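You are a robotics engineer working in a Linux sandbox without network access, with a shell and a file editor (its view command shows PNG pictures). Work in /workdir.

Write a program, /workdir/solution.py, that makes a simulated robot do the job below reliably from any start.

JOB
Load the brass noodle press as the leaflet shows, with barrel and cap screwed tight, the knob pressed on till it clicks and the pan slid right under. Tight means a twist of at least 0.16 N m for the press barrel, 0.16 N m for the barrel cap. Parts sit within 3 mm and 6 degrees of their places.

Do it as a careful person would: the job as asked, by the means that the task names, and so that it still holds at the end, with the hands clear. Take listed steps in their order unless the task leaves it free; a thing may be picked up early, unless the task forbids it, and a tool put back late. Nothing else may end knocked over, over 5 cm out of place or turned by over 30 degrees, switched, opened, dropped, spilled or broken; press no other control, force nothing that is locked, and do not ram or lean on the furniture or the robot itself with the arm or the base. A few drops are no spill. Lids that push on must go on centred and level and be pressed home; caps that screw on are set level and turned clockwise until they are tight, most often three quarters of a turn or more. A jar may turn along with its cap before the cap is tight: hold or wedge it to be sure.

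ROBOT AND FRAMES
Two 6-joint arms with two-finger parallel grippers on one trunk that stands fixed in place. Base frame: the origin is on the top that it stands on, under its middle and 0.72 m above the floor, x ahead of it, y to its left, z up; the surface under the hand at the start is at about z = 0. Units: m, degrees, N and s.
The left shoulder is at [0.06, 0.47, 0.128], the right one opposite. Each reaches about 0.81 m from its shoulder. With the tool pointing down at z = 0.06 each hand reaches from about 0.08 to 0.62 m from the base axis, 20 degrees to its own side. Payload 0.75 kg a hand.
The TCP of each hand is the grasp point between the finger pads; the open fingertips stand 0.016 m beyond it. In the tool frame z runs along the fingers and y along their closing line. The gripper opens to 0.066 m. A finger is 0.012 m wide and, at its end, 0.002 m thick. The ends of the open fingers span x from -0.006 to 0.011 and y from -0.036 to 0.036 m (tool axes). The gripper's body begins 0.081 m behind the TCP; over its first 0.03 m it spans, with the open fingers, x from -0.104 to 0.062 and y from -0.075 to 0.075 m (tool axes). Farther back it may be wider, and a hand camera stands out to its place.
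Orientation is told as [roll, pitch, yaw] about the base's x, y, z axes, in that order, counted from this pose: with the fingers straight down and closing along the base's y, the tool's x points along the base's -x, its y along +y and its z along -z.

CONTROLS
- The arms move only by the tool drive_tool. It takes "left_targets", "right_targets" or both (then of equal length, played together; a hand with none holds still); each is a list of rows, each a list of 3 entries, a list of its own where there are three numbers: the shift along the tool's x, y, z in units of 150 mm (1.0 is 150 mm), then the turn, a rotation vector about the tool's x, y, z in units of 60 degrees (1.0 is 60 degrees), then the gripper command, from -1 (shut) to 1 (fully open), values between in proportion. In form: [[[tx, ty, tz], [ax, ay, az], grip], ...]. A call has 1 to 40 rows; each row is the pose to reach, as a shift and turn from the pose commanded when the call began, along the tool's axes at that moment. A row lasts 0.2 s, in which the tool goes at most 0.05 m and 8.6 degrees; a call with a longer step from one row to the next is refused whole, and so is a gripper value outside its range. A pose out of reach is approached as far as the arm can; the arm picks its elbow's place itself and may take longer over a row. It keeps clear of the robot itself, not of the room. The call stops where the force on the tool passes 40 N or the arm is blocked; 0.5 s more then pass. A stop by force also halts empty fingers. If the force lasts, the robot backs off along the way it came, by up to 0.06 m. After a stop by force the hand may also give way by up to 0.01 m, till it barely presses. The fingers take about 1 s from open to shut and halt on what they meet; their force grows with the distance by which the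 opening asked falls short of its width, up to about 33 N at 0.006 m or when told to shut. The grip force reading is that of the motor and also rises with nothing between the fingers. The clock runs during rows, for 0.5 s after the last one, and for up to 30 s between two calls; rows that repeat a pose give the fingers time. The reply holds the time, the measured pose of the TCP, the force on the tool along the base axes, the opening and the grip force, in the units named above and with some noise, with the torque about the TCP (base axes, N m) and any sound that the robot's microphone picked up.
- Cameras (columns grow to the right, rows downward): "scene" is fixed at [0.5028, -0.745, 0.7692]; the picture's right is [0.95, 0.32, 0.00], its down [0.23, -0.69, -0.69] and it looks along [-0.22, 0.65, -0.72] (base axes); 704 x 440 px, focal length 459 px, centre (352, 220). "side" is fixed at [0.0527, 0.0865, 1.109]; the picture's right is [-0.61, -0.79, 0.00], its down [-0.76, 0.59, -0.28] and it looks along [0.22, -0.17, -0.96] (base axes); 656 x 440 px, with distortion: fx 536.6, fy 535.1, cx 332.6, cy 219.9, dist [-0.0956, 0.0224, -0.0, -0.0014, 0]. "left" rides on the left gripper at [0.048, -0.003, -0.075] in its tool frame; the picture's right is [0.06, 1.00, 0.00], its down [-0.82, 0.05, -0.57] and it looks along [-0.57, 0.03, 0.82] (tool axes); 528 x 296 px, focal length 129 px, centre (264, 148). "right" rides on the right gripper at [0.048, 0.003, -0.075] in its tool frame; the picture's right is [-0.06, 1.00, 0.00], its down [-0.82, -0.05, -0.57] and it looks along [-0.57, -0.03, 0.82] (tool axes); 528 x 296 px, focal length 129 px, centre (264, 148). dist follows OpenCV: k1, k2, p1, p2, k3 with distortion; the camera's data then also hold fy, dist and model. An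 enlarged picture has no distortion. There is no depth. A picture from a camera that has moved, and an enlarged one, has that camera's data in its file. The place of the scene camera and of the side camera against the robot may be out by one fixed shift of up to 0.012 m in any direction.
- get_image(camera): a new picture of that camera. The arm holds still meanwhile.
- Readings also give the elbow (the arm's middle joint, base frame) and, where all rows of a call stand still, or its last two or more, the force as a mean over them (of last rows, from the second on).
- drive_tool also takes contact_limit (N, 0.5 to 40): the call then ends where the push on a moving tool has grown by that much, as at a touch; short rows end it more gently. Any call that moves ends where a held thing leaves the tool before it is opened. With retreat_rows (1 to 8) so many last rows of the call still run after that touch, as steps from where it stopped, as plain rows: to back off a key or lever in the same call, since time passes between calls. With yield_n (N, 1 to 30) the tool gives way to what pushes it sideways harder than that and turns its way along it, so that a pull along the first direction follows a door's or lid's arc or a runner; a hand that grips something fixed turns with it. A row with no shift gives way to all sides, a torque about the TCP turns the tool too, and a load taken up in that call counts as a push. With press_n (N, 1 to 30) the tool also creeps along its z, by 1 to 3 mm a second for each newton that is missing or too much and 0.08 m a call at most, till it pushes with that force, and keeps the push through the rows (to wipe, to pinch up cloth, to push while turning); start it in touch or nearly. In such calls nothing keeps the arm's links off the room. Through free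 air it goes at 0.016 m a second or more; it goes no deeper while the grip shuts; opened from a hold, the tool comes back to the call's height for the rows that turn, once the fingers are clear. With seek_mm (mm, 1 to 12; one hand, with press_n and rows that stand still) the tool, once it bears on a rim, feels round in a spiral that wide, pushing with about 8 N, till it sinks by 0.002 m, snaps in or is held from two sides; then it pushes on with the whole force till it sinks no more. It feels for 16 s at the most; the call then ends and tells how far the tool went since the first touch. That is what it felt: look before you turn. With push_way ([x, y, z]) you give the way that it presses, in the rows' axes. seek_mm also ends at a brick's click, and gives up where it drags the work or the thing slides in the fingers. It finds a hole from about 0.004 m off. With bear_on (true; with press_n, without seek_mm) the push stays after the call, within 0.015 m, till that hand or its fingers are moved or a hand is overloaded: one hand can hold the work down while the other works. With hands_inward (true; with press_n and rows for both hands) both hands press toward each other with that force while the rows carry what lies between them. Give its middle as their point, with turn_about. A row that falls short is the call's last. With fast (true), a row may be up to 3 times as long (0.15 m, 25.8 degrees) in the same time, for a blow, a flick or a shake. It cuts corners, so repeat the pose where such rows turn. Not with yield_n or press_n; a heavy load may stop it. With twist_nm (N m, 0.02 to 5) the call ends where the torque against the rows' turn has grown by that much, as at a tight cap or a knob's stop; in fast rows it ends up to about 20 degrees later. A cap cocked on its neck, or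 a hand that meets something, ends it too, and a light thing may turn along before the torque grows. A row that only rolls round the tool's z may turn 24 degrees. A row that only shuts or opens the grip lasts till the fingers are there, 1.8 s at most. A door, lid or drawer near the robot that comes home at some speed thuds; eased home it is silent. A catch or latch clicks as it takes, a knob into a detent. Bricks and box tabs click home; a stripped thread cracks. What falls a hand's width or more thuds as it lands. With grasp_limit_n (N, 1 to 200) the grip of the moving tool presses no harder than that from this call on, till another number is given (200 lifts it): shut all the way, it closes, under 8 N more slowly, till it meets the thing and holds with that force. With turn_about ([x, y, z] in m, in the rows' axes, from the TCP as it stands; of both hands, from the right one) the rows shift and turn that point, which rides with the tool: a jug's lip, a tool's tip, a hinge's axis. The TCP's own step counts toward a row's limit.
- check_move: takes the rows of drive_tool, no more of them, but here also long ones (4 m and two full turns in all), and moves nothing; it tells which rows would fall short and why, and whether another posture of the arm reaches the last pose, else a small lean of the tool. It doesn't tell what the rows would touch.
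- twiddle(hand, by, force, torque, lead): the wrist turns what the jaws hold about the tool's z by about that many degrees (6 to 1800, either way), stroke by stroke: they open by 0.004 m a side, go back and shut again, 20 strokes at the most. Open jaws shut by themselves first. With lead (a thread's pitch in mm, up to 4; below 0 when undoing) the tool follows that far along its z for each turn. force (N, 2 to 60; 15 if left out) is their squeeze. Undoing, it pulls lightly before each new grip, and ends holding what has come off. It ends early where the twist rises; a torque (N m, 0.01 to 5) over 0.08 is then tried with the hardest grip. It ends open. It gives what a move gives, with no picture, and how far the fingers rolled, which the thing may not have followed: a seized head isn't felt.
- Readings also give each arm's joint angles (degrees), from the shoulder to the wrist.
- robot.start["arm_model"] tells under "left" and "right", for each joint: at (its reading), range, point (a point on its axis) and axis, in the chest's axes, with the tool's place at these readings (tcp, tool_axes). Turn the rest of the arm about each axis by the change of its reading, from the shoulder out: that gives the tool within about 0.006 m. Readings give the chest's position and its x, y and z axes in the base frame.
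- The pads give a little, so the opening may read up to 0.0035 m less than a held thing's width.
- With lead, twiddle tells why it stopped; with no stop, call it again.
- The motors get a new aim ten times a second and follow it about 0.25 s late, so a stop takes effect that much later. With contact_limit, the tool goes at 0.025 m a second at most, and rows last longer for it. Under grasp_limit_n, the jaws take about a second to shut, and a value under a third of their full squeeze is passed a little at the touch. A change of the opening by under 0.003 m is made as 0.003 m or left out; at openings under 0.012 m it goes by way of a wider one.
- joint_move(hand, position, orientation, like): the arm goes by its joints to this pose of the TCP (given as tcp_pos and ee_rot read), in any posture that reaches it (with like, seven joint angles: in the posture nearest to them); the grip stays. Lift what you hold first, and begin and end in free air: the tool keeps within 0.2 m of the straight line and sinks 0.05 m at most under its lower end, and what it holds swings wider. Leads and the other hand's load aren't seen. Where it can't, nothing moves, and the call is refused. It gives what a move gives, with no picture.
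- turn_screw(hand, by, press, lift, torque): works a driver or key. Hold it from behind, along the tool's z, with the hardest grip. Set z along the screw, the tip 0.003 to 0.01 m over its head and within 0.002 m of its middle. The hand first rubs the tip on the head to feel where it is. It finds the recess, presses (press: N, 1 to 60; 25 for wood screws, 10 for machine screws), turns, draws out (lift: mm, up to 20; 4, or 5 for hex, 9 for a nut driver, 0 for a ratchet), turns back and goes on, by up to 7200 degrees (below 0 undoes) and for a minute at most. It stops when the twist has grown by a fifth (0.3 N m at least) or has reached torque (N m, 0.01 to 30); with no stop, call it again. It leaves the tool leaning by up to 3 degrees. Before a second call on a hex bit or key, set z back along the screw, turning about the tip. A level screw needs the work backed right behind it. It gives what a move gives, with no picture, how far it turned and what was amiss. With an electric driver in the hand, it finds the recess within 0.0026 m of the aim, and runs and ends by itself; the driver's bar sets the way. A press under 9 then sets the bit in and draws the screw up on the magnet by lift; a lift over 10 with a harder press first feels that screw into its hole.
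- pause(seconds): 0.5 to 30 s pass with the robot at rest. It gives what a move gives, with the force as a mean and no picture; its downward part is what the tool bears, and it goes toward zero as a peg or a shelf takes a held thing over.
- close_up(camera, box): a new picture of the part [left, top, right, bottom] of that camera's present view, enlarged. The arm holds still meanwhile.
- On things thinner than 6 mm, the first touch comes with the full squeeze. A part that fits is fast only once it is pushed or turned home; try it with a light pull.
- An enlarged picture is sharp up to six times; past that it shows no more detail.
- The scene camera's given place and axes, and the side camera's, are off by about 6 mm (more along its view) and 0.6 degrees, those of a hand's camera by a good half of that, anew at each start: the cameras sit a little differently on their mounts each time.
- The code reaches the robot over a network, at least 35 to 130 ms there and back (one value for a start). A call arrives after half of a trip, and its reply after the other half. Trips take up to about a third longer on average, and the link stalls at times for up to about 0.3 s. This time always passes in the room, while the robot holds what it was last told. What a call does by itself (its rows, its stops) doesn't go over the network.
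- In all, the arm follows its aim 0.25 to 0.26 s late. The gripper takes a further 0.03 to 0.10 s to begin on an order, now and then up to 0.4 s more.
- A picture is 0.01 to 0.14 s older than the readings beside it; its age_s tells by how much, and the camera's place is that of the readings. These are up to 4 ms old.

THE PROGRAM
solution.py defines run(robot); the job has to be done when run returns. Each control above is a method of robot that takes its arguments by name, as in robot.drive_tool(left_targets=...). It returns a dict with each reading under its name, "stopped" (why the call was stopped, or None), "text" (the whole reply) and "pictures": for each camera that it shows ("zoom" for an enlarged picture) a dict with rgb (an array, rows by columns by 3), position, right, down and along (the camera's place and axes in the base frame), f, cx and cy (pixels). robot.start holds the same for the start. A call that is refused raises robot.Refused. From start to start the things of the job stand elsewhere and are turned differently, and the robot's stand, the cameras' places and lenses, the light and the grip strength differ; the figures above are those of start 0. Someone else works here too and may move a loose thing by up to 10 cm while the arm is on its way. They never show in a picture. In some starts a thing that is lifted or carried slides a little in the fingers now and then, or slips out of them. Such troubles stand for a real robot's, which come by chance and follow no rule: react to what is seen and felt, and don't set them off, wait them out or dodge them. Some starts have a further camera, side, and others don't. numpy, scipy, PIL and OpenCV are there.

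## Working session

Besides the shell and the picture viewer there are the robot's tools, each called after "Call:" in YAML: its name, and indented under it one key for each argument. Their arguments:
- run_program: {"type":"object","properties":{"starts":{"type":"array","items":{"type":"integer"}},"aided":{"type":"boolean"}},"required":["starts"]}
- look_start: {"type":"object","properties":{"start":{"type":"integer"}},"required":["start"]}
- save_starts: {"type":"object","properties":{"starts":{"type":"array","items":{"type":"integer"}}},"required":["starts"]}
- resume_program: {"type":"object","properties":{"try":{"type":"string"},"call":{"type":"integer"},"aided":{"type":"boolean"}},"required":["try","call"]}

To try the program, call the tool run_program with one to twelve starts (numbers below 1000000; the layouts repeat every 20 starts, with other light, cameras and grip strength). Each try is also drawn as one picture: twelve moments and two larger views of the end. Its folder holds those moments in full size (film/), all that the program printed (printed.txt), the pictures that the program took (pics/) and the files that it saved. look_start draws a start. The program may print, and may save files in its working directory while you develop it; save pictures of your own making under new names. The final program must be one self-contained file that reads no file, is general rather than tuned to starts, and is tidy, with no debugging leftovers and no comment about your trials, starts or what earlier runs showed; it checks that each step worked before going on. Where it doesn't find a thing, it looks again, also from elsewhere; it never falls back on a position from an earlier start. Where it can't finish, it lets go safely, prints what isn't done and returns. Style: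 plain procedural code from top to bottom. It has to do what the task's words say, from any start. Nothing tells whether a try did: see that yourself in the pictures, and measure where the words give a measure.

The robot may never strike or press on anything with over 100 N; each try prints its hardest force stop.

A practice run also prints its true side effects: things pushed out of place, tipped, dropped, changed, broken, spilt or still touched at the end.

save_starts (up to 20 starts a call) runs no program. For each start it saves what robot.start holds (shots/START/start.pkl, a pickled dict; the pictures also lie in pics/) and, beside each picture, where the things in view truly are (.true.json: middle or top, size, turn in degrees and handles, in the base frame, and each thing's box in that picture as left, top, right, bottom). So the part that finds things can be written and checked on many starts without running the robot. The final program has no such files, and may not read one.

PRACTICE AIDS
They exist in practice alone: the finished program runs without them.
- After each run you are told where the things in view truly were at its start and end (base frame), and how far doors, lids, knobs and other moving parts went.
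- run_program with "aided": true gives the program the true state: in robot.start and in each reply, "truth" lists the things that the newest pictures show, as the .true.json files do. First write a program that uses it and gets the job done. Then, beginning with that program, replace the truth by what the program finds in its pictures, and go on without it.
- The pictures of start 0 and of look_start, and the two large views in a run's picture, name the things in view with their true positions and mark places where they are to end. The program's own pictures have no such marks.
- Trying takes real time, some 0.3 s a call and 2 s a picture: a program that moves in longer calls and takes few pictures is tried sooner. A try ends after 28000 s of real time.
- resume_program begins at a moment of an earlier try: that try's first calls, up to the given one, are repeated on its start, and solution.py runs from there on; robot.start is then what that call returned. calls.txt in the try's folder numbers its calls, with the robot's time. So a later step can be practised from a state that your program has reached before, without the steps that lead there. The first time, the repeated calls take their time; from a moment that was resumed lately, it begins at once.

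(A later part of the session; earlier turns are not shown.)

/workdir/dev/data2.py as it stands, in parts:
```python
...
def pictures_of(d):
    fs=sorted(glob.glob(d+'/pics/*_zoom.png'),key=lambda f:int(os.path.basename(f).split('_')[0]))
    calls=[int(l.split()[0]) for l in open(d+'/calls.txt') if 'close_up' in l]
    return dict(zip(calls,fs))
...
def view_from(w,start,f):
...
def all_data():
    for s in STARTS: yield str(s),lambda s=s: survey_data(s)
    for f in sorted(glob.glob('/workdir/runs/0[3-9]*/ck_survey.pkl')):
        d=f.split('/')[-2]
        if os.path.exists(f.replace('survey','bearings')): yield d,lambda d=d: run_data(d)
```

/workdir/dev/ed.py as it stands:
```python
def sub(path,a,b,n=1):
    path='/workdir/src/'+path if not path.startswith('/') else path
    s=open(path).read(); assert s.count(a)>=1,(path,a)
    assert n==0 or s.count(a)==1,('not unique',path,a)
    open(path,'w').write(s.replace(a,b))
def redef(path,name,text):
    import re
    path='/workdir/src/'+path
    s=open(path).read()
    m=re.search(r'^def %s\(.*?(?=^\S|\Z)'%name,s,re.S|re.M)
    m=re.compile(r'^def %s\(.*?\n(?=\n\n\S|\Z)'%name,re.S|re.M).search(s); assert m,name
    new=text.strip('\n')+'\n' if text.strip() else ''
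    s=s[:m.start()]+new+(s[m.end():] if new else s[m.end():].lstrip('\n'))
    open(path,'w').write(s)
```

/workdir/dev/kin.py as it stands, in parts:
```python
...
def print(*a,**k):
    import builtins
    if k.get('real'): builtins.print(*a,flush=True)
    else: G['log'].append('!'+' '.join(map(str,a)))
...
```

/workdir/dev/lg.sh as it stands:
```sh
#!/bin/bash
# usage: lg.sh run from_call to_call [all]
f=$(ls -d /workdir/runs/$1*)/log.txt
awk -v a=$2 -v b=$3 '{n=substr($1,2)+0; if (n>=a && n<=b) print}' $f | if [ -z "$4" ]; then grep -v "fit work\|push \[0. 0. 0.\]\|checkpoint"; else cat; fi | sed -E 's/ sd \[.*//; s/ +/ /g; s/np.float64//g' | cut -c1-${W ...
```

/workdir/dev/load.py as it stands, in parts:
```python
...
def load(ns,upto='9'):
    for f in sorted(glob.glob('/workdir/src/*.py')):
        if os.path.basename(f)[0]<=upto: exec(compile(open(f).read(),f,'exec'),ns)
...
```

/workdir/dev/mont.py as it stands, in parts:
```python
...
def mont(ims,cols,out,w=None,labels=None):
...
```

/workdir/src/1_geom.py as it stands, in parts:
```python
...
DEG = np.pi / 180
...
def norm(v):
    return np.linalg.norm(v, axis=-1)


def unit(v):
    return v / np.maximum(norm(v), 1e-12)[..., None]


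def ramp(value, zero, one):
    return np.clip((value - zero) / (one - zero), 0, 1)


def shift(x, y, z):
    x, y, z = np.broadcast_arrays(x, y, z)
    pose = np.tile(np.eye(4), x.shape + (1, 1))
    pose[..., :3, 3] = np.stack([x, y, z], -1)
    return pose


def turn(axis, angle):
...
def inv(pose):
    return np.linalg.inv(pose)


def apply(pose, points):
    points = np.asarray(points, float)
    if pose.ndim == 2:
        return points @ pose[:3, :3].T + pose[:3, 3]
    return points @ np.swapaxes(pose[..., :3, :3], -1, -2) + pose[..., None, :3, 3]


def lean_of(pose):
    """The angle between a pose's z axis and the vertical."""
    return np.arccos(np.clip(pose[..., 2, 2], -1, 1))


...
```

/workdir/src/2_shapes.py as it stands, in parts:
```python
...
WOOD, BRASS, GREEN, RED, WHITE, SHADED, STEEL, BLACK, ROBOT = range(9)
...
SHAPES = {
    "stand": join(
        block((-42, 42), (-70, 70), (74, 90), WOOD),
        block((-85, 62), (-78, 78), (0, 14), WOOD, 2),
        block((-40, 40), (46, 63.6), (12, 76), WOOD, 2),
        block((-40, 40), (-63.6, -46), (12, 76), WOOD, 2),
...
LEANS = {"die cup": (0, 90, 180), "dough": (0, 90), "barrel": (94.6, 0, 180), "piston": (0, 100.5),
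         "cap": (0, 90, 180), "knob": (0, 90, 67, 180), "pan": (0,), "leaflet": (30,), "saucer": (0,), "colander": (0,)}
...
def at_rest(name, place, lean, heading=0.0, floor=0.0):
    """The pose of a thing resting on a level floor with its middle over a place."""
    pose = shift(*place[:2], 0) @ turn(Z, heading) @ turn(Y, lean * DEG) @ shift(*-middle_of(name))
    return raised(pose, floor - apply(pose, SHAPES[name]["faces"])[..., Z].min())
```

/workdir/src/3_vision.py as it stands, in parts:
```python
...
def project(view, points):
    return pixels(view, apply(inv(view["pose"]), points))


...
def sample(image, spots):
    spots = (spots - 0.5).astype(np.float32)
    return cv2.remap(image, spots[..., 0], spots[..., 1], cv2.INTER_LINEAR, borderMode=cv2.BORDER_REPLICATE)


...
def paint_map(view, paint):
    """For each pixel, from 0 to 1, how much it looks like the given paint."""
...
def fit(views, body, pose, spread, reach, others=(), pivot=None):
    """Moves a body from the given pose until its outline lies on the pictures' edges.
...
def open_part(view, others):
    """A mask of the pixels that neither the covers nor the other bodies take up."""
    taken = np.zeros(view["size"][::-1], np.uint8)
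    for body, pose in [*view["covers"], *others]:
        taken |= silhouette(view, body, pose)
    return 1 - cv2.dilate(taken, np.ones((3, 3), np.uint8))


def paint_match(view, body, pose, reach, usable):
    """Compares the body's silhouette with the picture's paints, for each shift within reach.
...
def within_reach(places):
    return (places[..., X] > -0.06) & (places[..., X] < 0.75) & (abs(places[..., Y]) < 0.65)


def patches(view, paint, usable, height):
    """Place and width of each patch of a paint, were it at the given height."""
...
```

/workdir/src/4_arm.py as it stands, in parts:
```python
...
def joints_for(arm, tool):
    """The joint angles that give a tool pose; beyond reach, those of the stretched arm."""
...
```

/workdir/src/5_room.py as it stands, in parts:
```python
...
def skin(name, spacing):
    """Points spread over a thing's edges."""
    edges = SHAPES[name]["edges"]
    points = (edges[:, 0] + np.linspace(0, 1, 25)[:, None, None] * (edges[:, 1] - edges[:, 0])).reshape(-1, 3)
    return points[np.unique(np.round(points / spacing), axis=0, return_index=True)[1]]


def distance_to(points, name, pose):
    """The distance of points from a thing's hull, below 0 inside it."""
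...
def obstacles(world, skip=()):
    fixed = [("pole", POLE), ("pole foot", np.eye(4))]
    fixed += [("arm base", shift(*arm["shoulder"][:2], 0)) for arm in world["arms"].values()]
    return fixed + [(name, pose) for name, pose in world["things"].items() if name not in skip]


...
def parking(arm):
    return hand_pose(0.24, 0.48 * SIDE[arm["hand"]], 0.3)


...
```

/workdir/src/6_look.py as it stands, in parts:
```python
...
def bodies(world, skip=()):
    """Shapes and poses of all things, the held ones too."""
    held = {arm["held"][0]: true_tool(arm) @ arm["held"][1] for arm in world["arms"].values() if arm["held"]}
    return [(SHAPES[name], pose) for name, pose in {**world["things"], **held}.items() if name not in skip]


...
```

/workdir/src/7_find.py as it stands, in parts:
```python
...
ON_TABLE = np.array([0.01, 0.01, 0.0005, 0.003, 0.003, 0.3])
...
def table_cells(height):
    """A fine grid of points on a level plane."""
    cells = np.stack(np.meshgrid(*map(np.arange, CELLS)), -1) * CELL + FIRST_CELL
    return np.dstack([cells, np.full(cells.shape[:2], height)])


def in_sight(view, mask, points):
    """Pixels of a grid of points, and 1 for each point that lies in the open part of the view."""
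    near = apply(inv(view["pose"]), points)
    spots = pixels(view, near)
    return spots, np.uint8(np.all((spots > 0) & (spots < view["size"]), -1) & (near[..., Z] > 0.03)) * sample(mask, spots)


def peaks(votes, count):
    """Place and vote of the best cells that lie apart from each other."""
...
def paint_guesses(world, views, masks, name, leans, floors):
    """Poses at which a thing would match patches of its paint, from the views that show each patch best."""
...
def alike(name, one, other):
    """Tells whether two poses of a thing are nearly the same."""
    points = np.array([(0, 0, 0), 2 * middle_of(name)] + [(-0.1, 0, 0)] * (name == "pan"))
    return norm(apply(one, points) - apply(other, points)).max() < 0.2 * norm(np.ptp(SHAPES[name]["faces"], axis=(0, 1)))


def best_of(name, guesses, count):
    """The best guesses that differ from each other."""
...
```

```bash
cd /workdir && W=200 dev/lg.sh 048_start71 250 276 | head -20;  W=200 dev/lg.sh 048_start71 559 580; W=200 dev/lg.sh 048_start71 709 731; W=200 dev/lg.sh 048_start66 941 1047; cd dev; python3 - <<'E'
from data2 import *
P=pictures_of('/workdir/runs/048_start71'); Q=pictures_of('/workdir/runs/048_start66')
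fs=[P[k] for k in P if 515<k<=580][:14]+[P[k] for k in P if 559<k<=578]+[Q[k] for k in Q if 955<k<=961 or 995<k<=1002]
mont([cv2.imread(f) for f in fs],4,'/workdir/dev/a.png',420,[os.path.basename(f) for f in fs])
E
```

```text
[250 288s] fit dough 0.80 n123 moved [ 1.14 -1.73 -1.03] [-0.16 0.46 0.22]
[250 288s] fit dough 0.80 n122 moved [ 1.76 -2.84 -3.72] [-0.89 -0.79 0.25]
[250 288s] INSPECT dough True [ 1.18 -1.7 92.17] 0.5 truth ([0.331, -0.05, 0.116], 0, 136.0)
[250 288s] DONE dough truth ([0.331, -0.05, 0.116], 0, 136.0)
[250 288s] ===== barrel cpu 53
[250 288s] PLAN barrel left 9 -75.0 None 0.5s
[250 288s] TAKE barrel est [465.34 -17.68 25.26] lean 95 truth ([0.465, -0.008, 0.026], 95, 35.0)
[252 292s] fit barrel 0.77 n94 moved [-0.62 0.33 1.44] [-0.24 0.34 -0.03]
[252 292s] fit barrel 0.77 n94 moved [-0.62 0.33 1.44] [-0.24 0.34 -0.03]
[254 295s] fit barrel 0.89 n92 moved [0.47 1.91 0.25] [ 0.1 -0.18 0.34]
[258 298s] creep [-2.7 -3.55 12.52] -> [-0.35 0.43 -0.07] rot [ 1.27 -0.93 -0.89] in 4 elbow 55
[259 298s] fit barrel 0.86 n89 moved [-0.18 -0.2 0.12] [0. 0.01 0.07]
[267 305s] creep [-0.13 0.59 44.76] -> [-0.88 -0.24 -0.91] rot [ 0.85 -1.01 -1.28] in 8 elbow 60
[268 305s] fit barrel 0.84 n96 moved [-0.74 0.03 -0.13] [-0.17 0.24 -0.37]
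[272 308s] creep [-0.32 0.04 7.5 ] -> [1.06 0.49 0.48] rot [ 1.24 -1.48 -0.54] in 4 elbow 60
[273 310s] GRASP barrel left opening 45.3 est [134.39 44.04 26.57] truth ([0.464, -0.007, 0.026], 95, 66.0) tilt 35
[276 315s] DROP barrel from [436.87 -67.49 148.19]
[559 610s] SURVEY {'piston': ([371.0, -124.0, 44.0], 0)} stand [328.86 -56.54]
[559 610s] PLAN piston right 21 14.999999999999998 None 0.6s
[559 610s] TAKE piston est [ 371.03 -123.6 43.93] lean 0 truth ([0.305, -0.249, 0.013], 101, 133.0)
[561 634s] fit piston 0.46 n86 moved [ 2.75 9.52 -0.02] [-0.02 0.05 0.07]
[561 634s] fit piston 0.34 n125 moved [ 3.35 2.06 -0.13] [ 0.21 -0.03 0.08]
[563 635s] fit piston 0.42 n147 moved [-0.09 1.92 -0.02] [-0.19 0.11 -0.51]
[568 639s] creep [ 0.21 -2.83 15.29] -> [ 0.25 -0.28 -0.14] rot [ 0.69 -0.17 0.54] in 5 elbow 69
[569 639s] fit piston 0.43 n160 moved [-0.16 0.34 0.06] [-0.02 -0.03 0.09]
[576 645s] creep [ 0.45 -0.65 27.83] -> [-0.34 -0.06 -0.59] rot [0.85 0.2 0.48] in 7 elbow 72
[577 645s] fit piston 0.36 n183 moved [-0.09 -0.02 0.03] [-0.02 0.03 0.87]
[577 645s] PRINT Setback: the piston is not where it was.
[709 876s] SURVEY {'piston': ([371.0, -124.0, 44.0], 0)} stand [328.86 -56.54]
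[709 876s] PLAN piston right 21 14.999999999999998 None 0.8s
[709 876s] TAKE piston est [ 371.2 -124.42 43.99] lean 0 truth ([0.305, -0.249, 0.013], 101, 133.0)
[711 911s] fit piston 0.74 n79 moved [ 0.48 6. -0.04] [ 0.08 -0.19 -0.47]
[711 911s] fit piston 0.49 n116 moved [ 2.02 2.01 -0.07] [ 0.02 0.13 -1.22]
[713 912s] fit piston 0.47 n97 moved [-1.11 1.28 0.04] [ 0.11 -0.07 0.71]
[717 916s] creep [ 2.34 -1.26 16.66] -> [-0.15 -0.25 0.61] rot [ 0.3 0.66 -0.62] in 4 elbow 75
[718 916s] fit piston 0.41 n96 moved [-0.34 0.21 0.03] [-0.01 0.01 -0.18]
[724 921s] creep [ 0.19 -0.47 28.67] -> [ 0.62 -0.09 0.54] rot [ 0.36 0.69 -0.7 ] in 6 elbow 78
[725 921s] fit piston 0.42 n116 moved [ 0.37 -0.08 -0.01] [ 0.01 0. -0.11]
[729 924s] creep [ 0.24 -0. 8.55] -> [-0.52 -0.15 -0.81] rot [ 0.29 0.75 -0.55] in 4 elbow 79
[730 930s] GRASP piston right opening 6.8 est [ 42.95 -59.63 44.01] truth ([0.305, -0.249, 0.013], 101, 133.0) tilt 16
[731 933s] PRINT Setback: the piston slipped out of the fingers.
[941 1027s] PLAN knob right 2 -127.5 (array([ 0.09, -0.13, 0.02]), (90.0)) 34.0s
[941 1027s] TAKE knob est [180.1 161.13 21.08] lean 90 truth ([0.174, 0.153, 0.021], 90, -44.0)
[943 1062s] fit knob 0.67 n150 moved [ 7.04 -6.12 -0.82] [-0.14 0.14 0.15]
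[943 1062s] fit knob 0.67 n150 moved [-1.21 1.49 -0.86] [-0.13 0.13 0.25]
[945 1067s] fit knob 0.43 n182 moved [ 1.12 -1.26 -0.16] [ 0.11 -0.15 -1.18]
[952 1072s] creep [-4.71 2.61 11.44] -> [ 0.16 1.14 -1.57] rot [-0.24 -1.05 0.93] in 7 elbow 62
[953 1072s] fit knob 0.42 n181 moved [0.02 0.03 0.18] [ 0.15 -0.18 0.24]
[960 1078s] creep [ 0.2 1.05 38.97] -> [-1. 0.7 -0.98] rot [-0.6 -0.74 1.2 ] in 7 elbow 65
[961 1078s] fit knob 0.34 n183 moved [-0.87 0.7 -1.88] [ 0.06 -0.05 -1.21]
[961 1078s] PRINT Setback: the knob is not where it was.
[986 1115s] SURVEY {'knob': ([186.0, 151.0, 21.0], 90)} stand [341.14 -3.09]
[986 1115s] PLAN knob left 26 52.5 None 0.8s
[986 1115s] TAKE knob est [186.17 151.48 21.15] lean 90 truth ([0.174, 0.153, 0.021], 90, -44.0)
[988 1126s] fit knob 0.94 n158 moved [ 0.03 -0.21 -2.05] [-0.01 0.01 0.35]
[988 1126s] fit knob 0.94 n158 moved [ 1.55 1.02 -2.05] [-0. 0.01 0.35]
[990 1130s] fit knob 0.57 n229 moved [-0.59 0.05 0.13] [-0.09 0.11 0.92]
[994 1133s] creep [ 1.42 0.58 15.38] -> [-0.59 -0.59 0.66] rot [-0.68 -0.19 -1.3 ] in 4 elbow 126
[995 1133s] fit knob 0.53 n228 moved [-0.36 0.08 0.2 ] [-0.12 0.13 -0.38]
[1001 1138s] creep [-0.34 -0.57 33.57] -> [-0.27 0.12 0.45] rot [-0.28 -0.09 -0.92] in 6 elbow 127
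[1002 1138s] fit knob 0.32 n225 moved [-0.44 -0.15 -0.99] [ 0.12 -0.13 0.11]
[1002 1138s] PRINT Setback: the knob is not where it was.
[1027 1162s] SURVEY {'knob': ([186.0, 152.0, 21.0], 90)} stand [341.14 -3.09]
[1027 1162s] PLAN knob left 12 -52.5 None 0.8s
[1027 1162s] TAKE knob est [186.04 151.59 20.86] lean 90 truth ([0.174, 0.153, 0.021], 90, -44.0)
[1029 1172s] fit knob 0.94 n128 moved [-1.52 -3.29 -1.59] [ 0.07 -0.07 4.35]
[1029 1172s] fit knob 0.93 n128 moved [-0.04 -2.06 -1.6 ] [ 0.06 -0.07 4.4 ]
[1031 1173s] fit knob 0.77 n242 moved [ 1.32 -0.24 0.49] [ 0.17 -0.16 -0.22]
[1034 1176s] creep [-2.06 1.15 11.55] -> [-0.79 -0.28 0.61] rot [-0.01 -0.47 0.52] in 3 elbow 125
[1035 1176s] fit knob 0.76 n257 moved [-0.19 -0.13 0.34] [ 0.02 -0.02 0.02]
[1041 1180s] creep [-0.59 -0.15 33.33] -> [ 0.3 -0.04 -0.2 ] rot [ 0.29 -0.74 0.57] in 6 elbow 127
[1042 1180s] fit knob 0.63 n255 moved [ 0.31 -0.57 0.74] [-0.22 0.19 0.75]
[1046 1184s] creep [0.2 0.32 7.17] -> [-0.63 0.59 -0.67] rot [ 0.24 -0.86 -0.85] in 4 elbow 128
[1047 1185s] GRASP knob left opening 40.3 est [-157.92 149.52 20.86] truth ([0.175, 0.153, 0.021], 90, -44.0) tilt 37
```

View /workdir/dev/a.png

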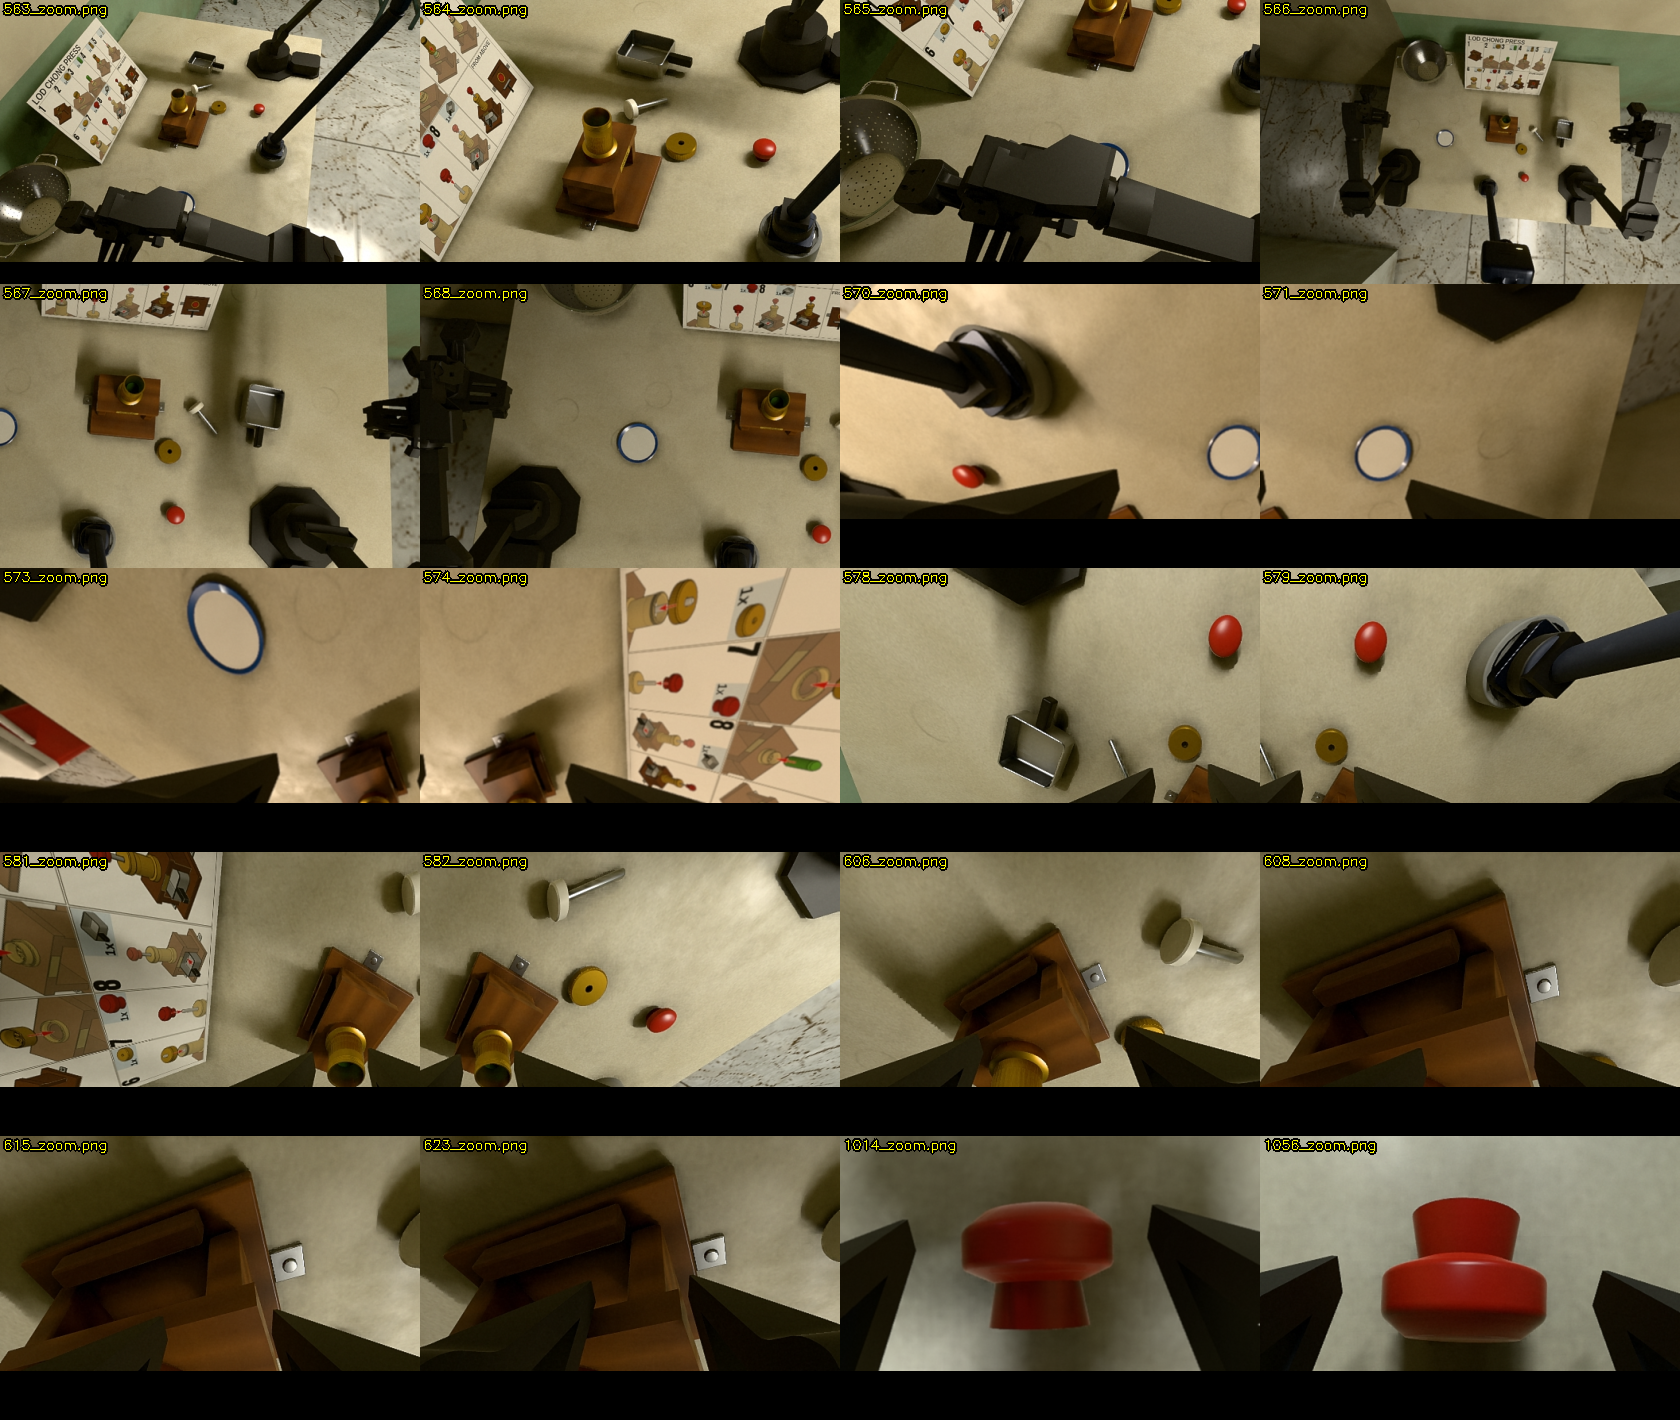

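```bash
cd /workdir/dev && cat > t10.py <<'E'
from data2 import *
d='/workdir/runs/048_start71'
w,n,start=pickle.load(open(d+'/ck_barrel.pkl','rb')); w['things'].pop('piston')
for a in w['arms'].values(): a['read']=joints_for(a,parking(a))-a['offsets']
P=pictures_of(d); V=[view_from(w,start,P[k]) for k in P if 515<k<=559]
print(len(V))
fix=w['things']['stand']@shift(-.33,.05,0)
best=None
for h in (133,-47,43,-137):
    T=fix@at_rest('piston',(0.305,-0.249),100.5,h*DEG)
    f=fit(V,SHAPES['piston'],T,ON_TABLE,0.008,bodies(w)); print(h,f['score'],f['count'])
    if best is None or f['score']>best['score']: best=f
T=best['pose']; masks=[open_part(v,bodies(w)) for v in V]
ims=[]
for v,m in zip(V[:14],masks):
    r=paint_match(v,SHAPES['piston'],T,0.003,m)
    if r[2]>0.25:
        print(v['tag'],'match %.2f share %.2f'%(r[0].max(),r[2]),[(np.round(p-T[:3,3],3),round(wd,3)) for p,wd in patches(v,WHITE,m,0.01) if norm(p-T[:3,3])<0.05])
        c=project(v,apply(T,[0,0,0.035])); r=int(0.08*v['f']/norm(v['pose'][:3,3]-T[:3,3]))
        g=np.stack(np.meshgrid(*[np.linspace(-r,r,200)]*2),-1)+c
        ims+=[np.clip(sample(v['rgb'],g)[...,::-1]*1.4,0,255).astype(np.uint8)]+[np.repeat((255*sample(paint_map(v,p),g)).astype(np.uint8)[...,None],3,2) for p in (WHITE,STEEL)]
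mont(ims,6,'/workdir/dev/a.png')
G=best_of('piston',paint_guesses(w,V[:14],masks[:14],'piston',LEANS['piston'],(0.006,0.0)),30)
for p,m in G: print(np.round(p[:3,3],3),'%.0f %.2f'%(lean_of(p)/DEG,m),'*' if alike('piston',p,T) else '')
E
python3 t10.py
```

```text
28
133 0.24823716118815606 1094
-47 0.28087848158671996 1273
43 0.4727748318766876 1295
-137 0.7045835989171149 1349
scene match -0.01 share 1.00 [(array([-0.01, -0.02, -0.01]), np.float64(0.021))]
scene match 0.05 share 1.00 [(array([-0.01, -0.03, -0.01]), np.float64(0.024)), (array([ 0.03, -0.  , -0.01]), np.float64(0.01))]
side match 0.17 share 1.00 [(array([-0.01, -0.01, -0.01]), np.float64(0.021))]
side match 0.24 share 1.00 [(array([-0.01, -0.02, -0.01]), np.float64(0.027)), (array([-0.04,  0.02, -0.01]), np.float64(0.012))]
right match 0.18 share 1.00 []
right match 0.08 share 0.94 [(array([-0.02, -0.02, -0.01]), np.float64(0.004))]
right match 0.05 share 0.45 [(array([-0.02,  0.  , -0.01]), np.float64(0.021)), (array([-0.04,  0.03, -0.01]), np.float64(0.005))]
right match 0.51 share 1.00 [(array([-0.02, -0.02, -0.01]), np.float64(0.023))]
[0.55 0.06 0.02] 100 0.36 
[ 0.28 -0.5   0.02] 100 0.31 
[ 0.24 -0.28  0.02] 100 0.31 
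[0.27 0.07 0.02] 100 0.30 
[ 0.18 -0.25  0.02] 100 0.29 
[0.18 0.   0.02] 100 0.28 
[0.23 0.09 0.02] 100 0.28 
[0.27 0.07 0.02] 100 0.28 
[ 0.46 -0.16  0.02] 100 0.28 
[0.2  0.59 0.02] 100 0.28 
[ 0.44 -0.12  0.02] 100 0.27 
[0.21 0.54 0.02] 100 0.27 
[0.21 0.54 0.02] 100 0.27 
[0.3  0.06 0.02] 100 0.27 
[0.26 0.06 0.  ] 0 0.27 
[ 0.56  0.08 -0.  ] 0 0.26 
[ 0.23 -0.49  0.02] 100 0.26 
[ 0.27 -0.18  0.02] 100 0.26 
[ 0.2  -0.47  0.02] 100 0.26 
[0.67 0.12 0.02] 100 0.25 
[0.27 0.57 0.02] 100 0.25 
[ 0.46 -0.14  0.02] 100 0.25 
[ 0.13 -0.04  0.02] 100 0.25 
[ 0.24 -0.02  0.02] 100 0.24 
[ 0.2  -0.53  0.02] 100 0.24 
[0.58 0.19 0.02] 100 0.24 
[ 0.53 -0.1   0.02] 100 0.24 
[0.56 0.07 0.02] 100 0.24 
[ 0.55 -0.09 -0.  ] 0 0.24 
[ 0.1  -0.27  0.02] 100 0.23 
```

View /workdir/dev/a.png

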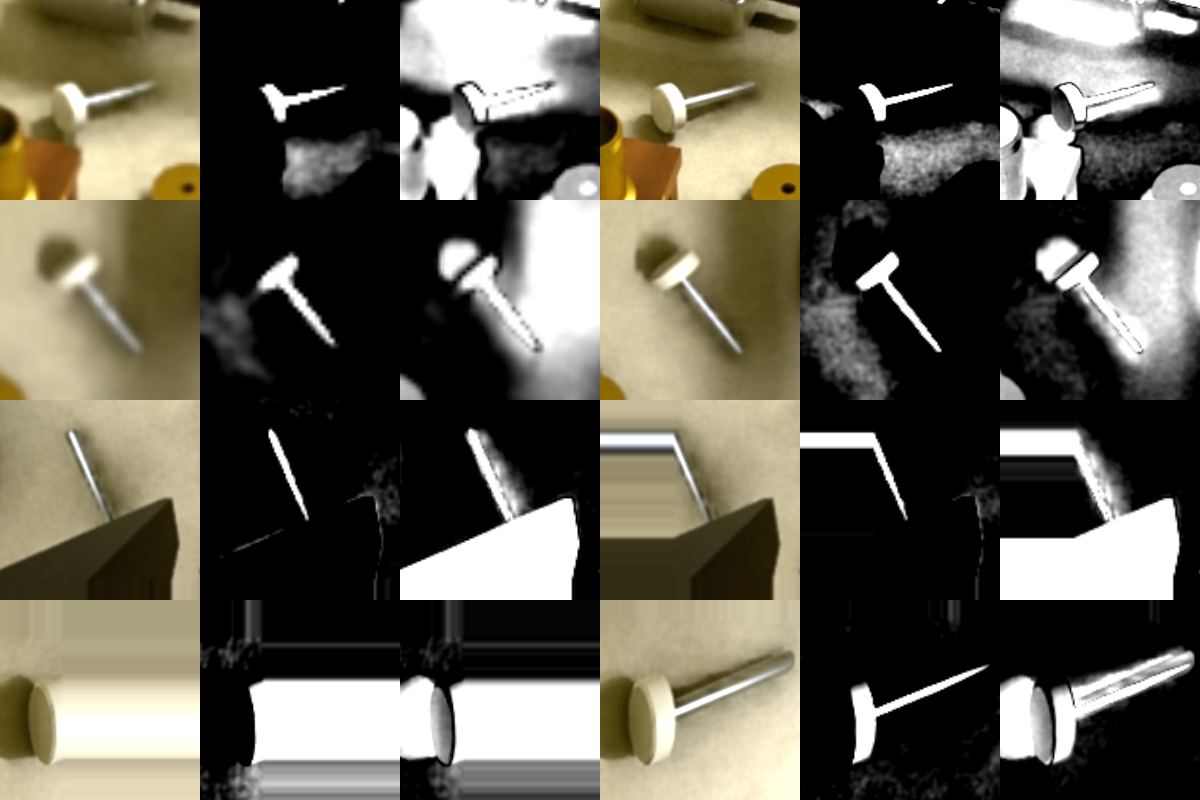

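```bash
cd /workdir && grep -l "left the tool" runs/*/log.txt | while read f; do echo $f; grep -A2 "left the tool" $f | cut -c1-160 | grep -v RESYNC; done; cd dev && python3 - <<'E'
from ed import *
redef('7_find.py','rod_guesses','''
def rod_guesses(views, masks, lean):
    """Poses at which the piston's rod lies on a thin streak in the views, as it does in any light."""
    found, lights = [], [np.log(view["rgb"] + 20) for view in views]
    for heading in range(0, 180, 15 if lean else 180):
        pose, total, count = at_rest("piston", (0, 0), lean, heading * DEG), 0.0, 8.0
        for along in (0.02, 0.035, 0.05, 0.065, 0.08):
            cells = table_cells(0.0) + apply(pose, [0, 0, along])
            for view, mask, light in zip(views, masks, lights):
                across = 0.008 * unit(np.cross(cells - view["pose"][:3, 3], pose[:3, Z]))
                (first, one), (last, other) = [in_sight(view, mask, cells + side * across) for side in (-1, 1)]
                left, *inner, right = [sample(light, first + k * (last - first)) for k in (0, 0.32, 0.5, 0.68, 1)]
                streak = norm(inner - (left + right) / 2).max(0) - norm(left - right) / 2
                total, count = total + one * other * ramp(streak, 0.07, 0.35), count + one * other
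        for place, vote in peaks(total / count * within_reach(cells), 2 if lean else 6):
            found.append((shift(*place, 0) @ pose, vote))
    found = best_of("piston", found, 6)
    middles = [shift(*apply(pose, [0, 0, 0.05])) for pose, _ in found if lean]
    return found + [(middle @ turn(Z, np.pi) @ inv(middle) @ pose, vote) for middle, (pose, vote) in zip(middles, found)]
''')
E
cat > t8.py <<'E'
from data2 import *
def lying():
    d='/workdir/runs/048_start71'
    w,n,start=pickle.load(open(d+'/ck_barrel.pkl','rb')); w['things'].pop('piston')
    for a in w['arms'].values(): a['read']=joints_for(a,parking(a))-a['offsets']
    P=pictures_of(d); fix=w['things']['stand']@shift(-.33,.05,0)
    return lambda a,b: ([view_from(w,start,P[k]) for k in P if a<k<=b][:14],w,dict(piston=fix@at_rest('piston',(0.305,-0.249),100.5,-137*DEG)))
def job(item):
    tag,get=DATA[item]
    V,w,T=get()
    for n in ('leaflet','colander','barrel','cap','die cup','knob','saucer','dough','pan'):
        if n in T:
            f=fit(V,SHAPES[n],T[n],ON_TABLE,0.008,[]); w['things'][n]=f['pose']
    for which in ('all','noside'):
        out=tag+' '+which
        U=[v for v in V if which=='all' or v['tag']!='side']
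        masks=[open_part(v,bodies(w,['saucer'])) for v in U]; body=SHAPES['piston']
        for lean in (0,100.5) if 'ly' in tag else (0,):
            t0=time.time(); G=rod_guesses(U,masks,lean)
            out+=' %.0fs| '%(time.time()-t0)
            for P,vote in G:
                showing=[v for k,v in enumerate(U) if paint_match(v,body,P,0,masks[k])[2]>0.25]
                f=fit(showing,body,P,ON_TABLE,0.008,bodies(w,['saucer'])) if showing else dict(score=0,pose=P,count=0)
                gap=min(distance_to(apply(f['pose'],skin('piston',0.01)),*o).min() for o in obstacles(w,['saucer']))
                out+=' %s%s%.2f/%.2f/%d'%('*' if alike('piston',f['pose'],T['piston']) else ' ','x' if gap<-0.004 else '',vote,f['score'],f['count'])
        print(out,flush=True)
L=lying()
DATA=[('ly%d'%i,lambda a=a: L(a,a+20)) for i,a in enumerate((519,539,582))]+list(all_data())
import multiprocessing as mp
cv2.setNumThreads(1)
with mp.Pool(2) as p: p.map(job,range(len(DATA))[:int(sys.argv[1])],1)
E
OMP_NUM_THREADS=1 OPENBLAS_NUM_THREADS=1 timeout 570 python3 t8.py 6
```

```text
runs/035_start40/log.txt
[390 359s]   <drive_tool> left joints allow a turn about the tool's z of: [170.0, -170.0] | stopped in row 3 (left hand): the held thing left the tool; the comm
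[390 359s] PRINT Trying again: the barrel slipped out of the fingers.
[391 360s]   push [0. 0. 0.] read [2.0, -1.6, 1.9] None
runs/035_start41/log.txt
[73 98s]   <drive_tool> left joints allow a turn about the tool's z of: [170.0, -170.0] | stopped in row 6 (left hand): the held thing left the tool; the comman
[73 98s] PRINT Trying again: the die cup slipped out of the fingers.
[74 99s]   push [0. 0. 0.] read [0.2, -2.2, 1.2] None
runs/046_start61/log.txt
[76 102s]   <drive_tool> stopped in row 6 (left hand): the held thing left the tool; the commanded pose is now the measured one STOPPED keys=[]
[76 102s] PRINT Setback: the die cup slipped out of the fingers.
ly1 all 7s|   0.72/0.27/283  0.50/0.36/597  0.38/0.30/206  0.35/0.23/273  0.35/0.16/570  0.31/0.28/272 77s|   0.77/0.42/571  0.60/0.44/531  0.58/0.29/635  x0.56/0.00/0  0.55/0.29/381  0.54/0.57/90 *0.77/0.75/610 *0.60/0.47/507  0.58/0.31/453  x0.56/0.24/715  0.55/0.35/331  0.54/0.54/91
ly0 all 7s|   0.61/0.19/413  0.49/0.23/591  0.44/0.32/606  x0.38/0.42/79  0.38/0.31/156  0.38/0.25/382 77s|   0.74/0.43/684  0.62/0.30/516  0.61/0.31/749  0.60/0.28/771  0.59/0.28/818  0.57/0.32/704 *0.74/0.66/718  0.62/0.36/476  0.61/0.29/695  0.60/0.29/809  0.59/0.29/763  0.57/0.34/551
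ly1 noside 6s|   0.62/0.24/231  0.43/0.25/202  0.39/0.22/797  0.38/0.26/243  0.37/0.30/477  0.32/0.46/346 67s|   0.70/0.49/398  0.63/0.45/434  0.60/0.44/390  0.56/0.23/417  0.49/0.27/441  0.48/0.45/438 *0.70/0.53/494 *0.63/0.54/506 *0.60/0.47/379  0.56/0.23/266  0.49/0.39/353  0.48/0.40/443
ly0 noside 5s|   0.46/0.14/315  0.46/0.32/128  0.40/0.31/218  0.39/0.31/474  x0.38/0.42/79  0.38/0.26/475 67s|   0.68/0.45/527  0.58/0.23/378  0.57/0.34/545  0.55/0.28/552  0.55/0.32/523  0.55/0.23/598 *0.68/0.67/594  0.58/0.31/329  0.57/0.40/549  0.55/0.27/525  0.55/0.26/391  0.55/0.25/559
20 all 7s|   0.58/0.28/281  0.48/0.45/538  0.37/0.41/283  0.37/0.20/180  0.36/0.25/310  0.34/0.37/340
20 noside 6s|   0.56/0.24/147  0.56/0.31/147  0.56/0.28/159 *0.46/0.88/432  0.45/0.41/242  0.44/0.29/460
21 all 10s|  *0.68/0.83/580  0.66/0.32/571  0.46/0.32/507  x0.42/0.39/189  0.37/0.26/365  0.34/0.31/140
21 noside 7s|  *0.62/0.86/387  0.50/0.39/417  0.43/0.27/367  0.40/0.37/411  x0.33/0.18/132  x0.33/0.20/89
2 all 8s|  *0.57/0.88/380  0.57/0.32/343  0.50/0.33/601  0.37/0.22/794  0.35/0.23/603  0.32/0.18/81
2 noside 6s|   0.69/0.35/490 *0.57/0.86/266  0.56/0.29/231  0.41/0.33/357  0.38/0.25/503  0.33/0.29/160
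ly2 all 7s|   0.71/0.32/259  0.50/0.27/643  0.40/0.34/654  0.38/0.30/244  0.37/0.25/359  0.30/0.18/428 90s|   0.73/0.44/537  0.61/0.31/932  0.60/0.28/1003  0.60/0.49/535  0.59/0.31/899  0.58/0.34/777 *0.73/0.54/529  0.61/0.32/763  0.60/0.30/1032 *0.60/0.60/734  0.59/0.35/383  0.58/0.32/327
ly2 noside 6s|   0.56/0.36/152  0.56/0.26/171  0.45/0.27/364  0.44/0.25/492  0.44/0.32/145  0.41/0.36/283 64s|   0.67/0.47/414  0.65/0.29/719  0.60/0.30/598  0.58/0.39/405  0.55/0.42/379  0.54/0.28/787 *0.67/0.61/409  0.65/0.33/565  0.60/0.30/196 *0.58/0.57/598 *0.55/0.51/402  0.54/0.27/792
```

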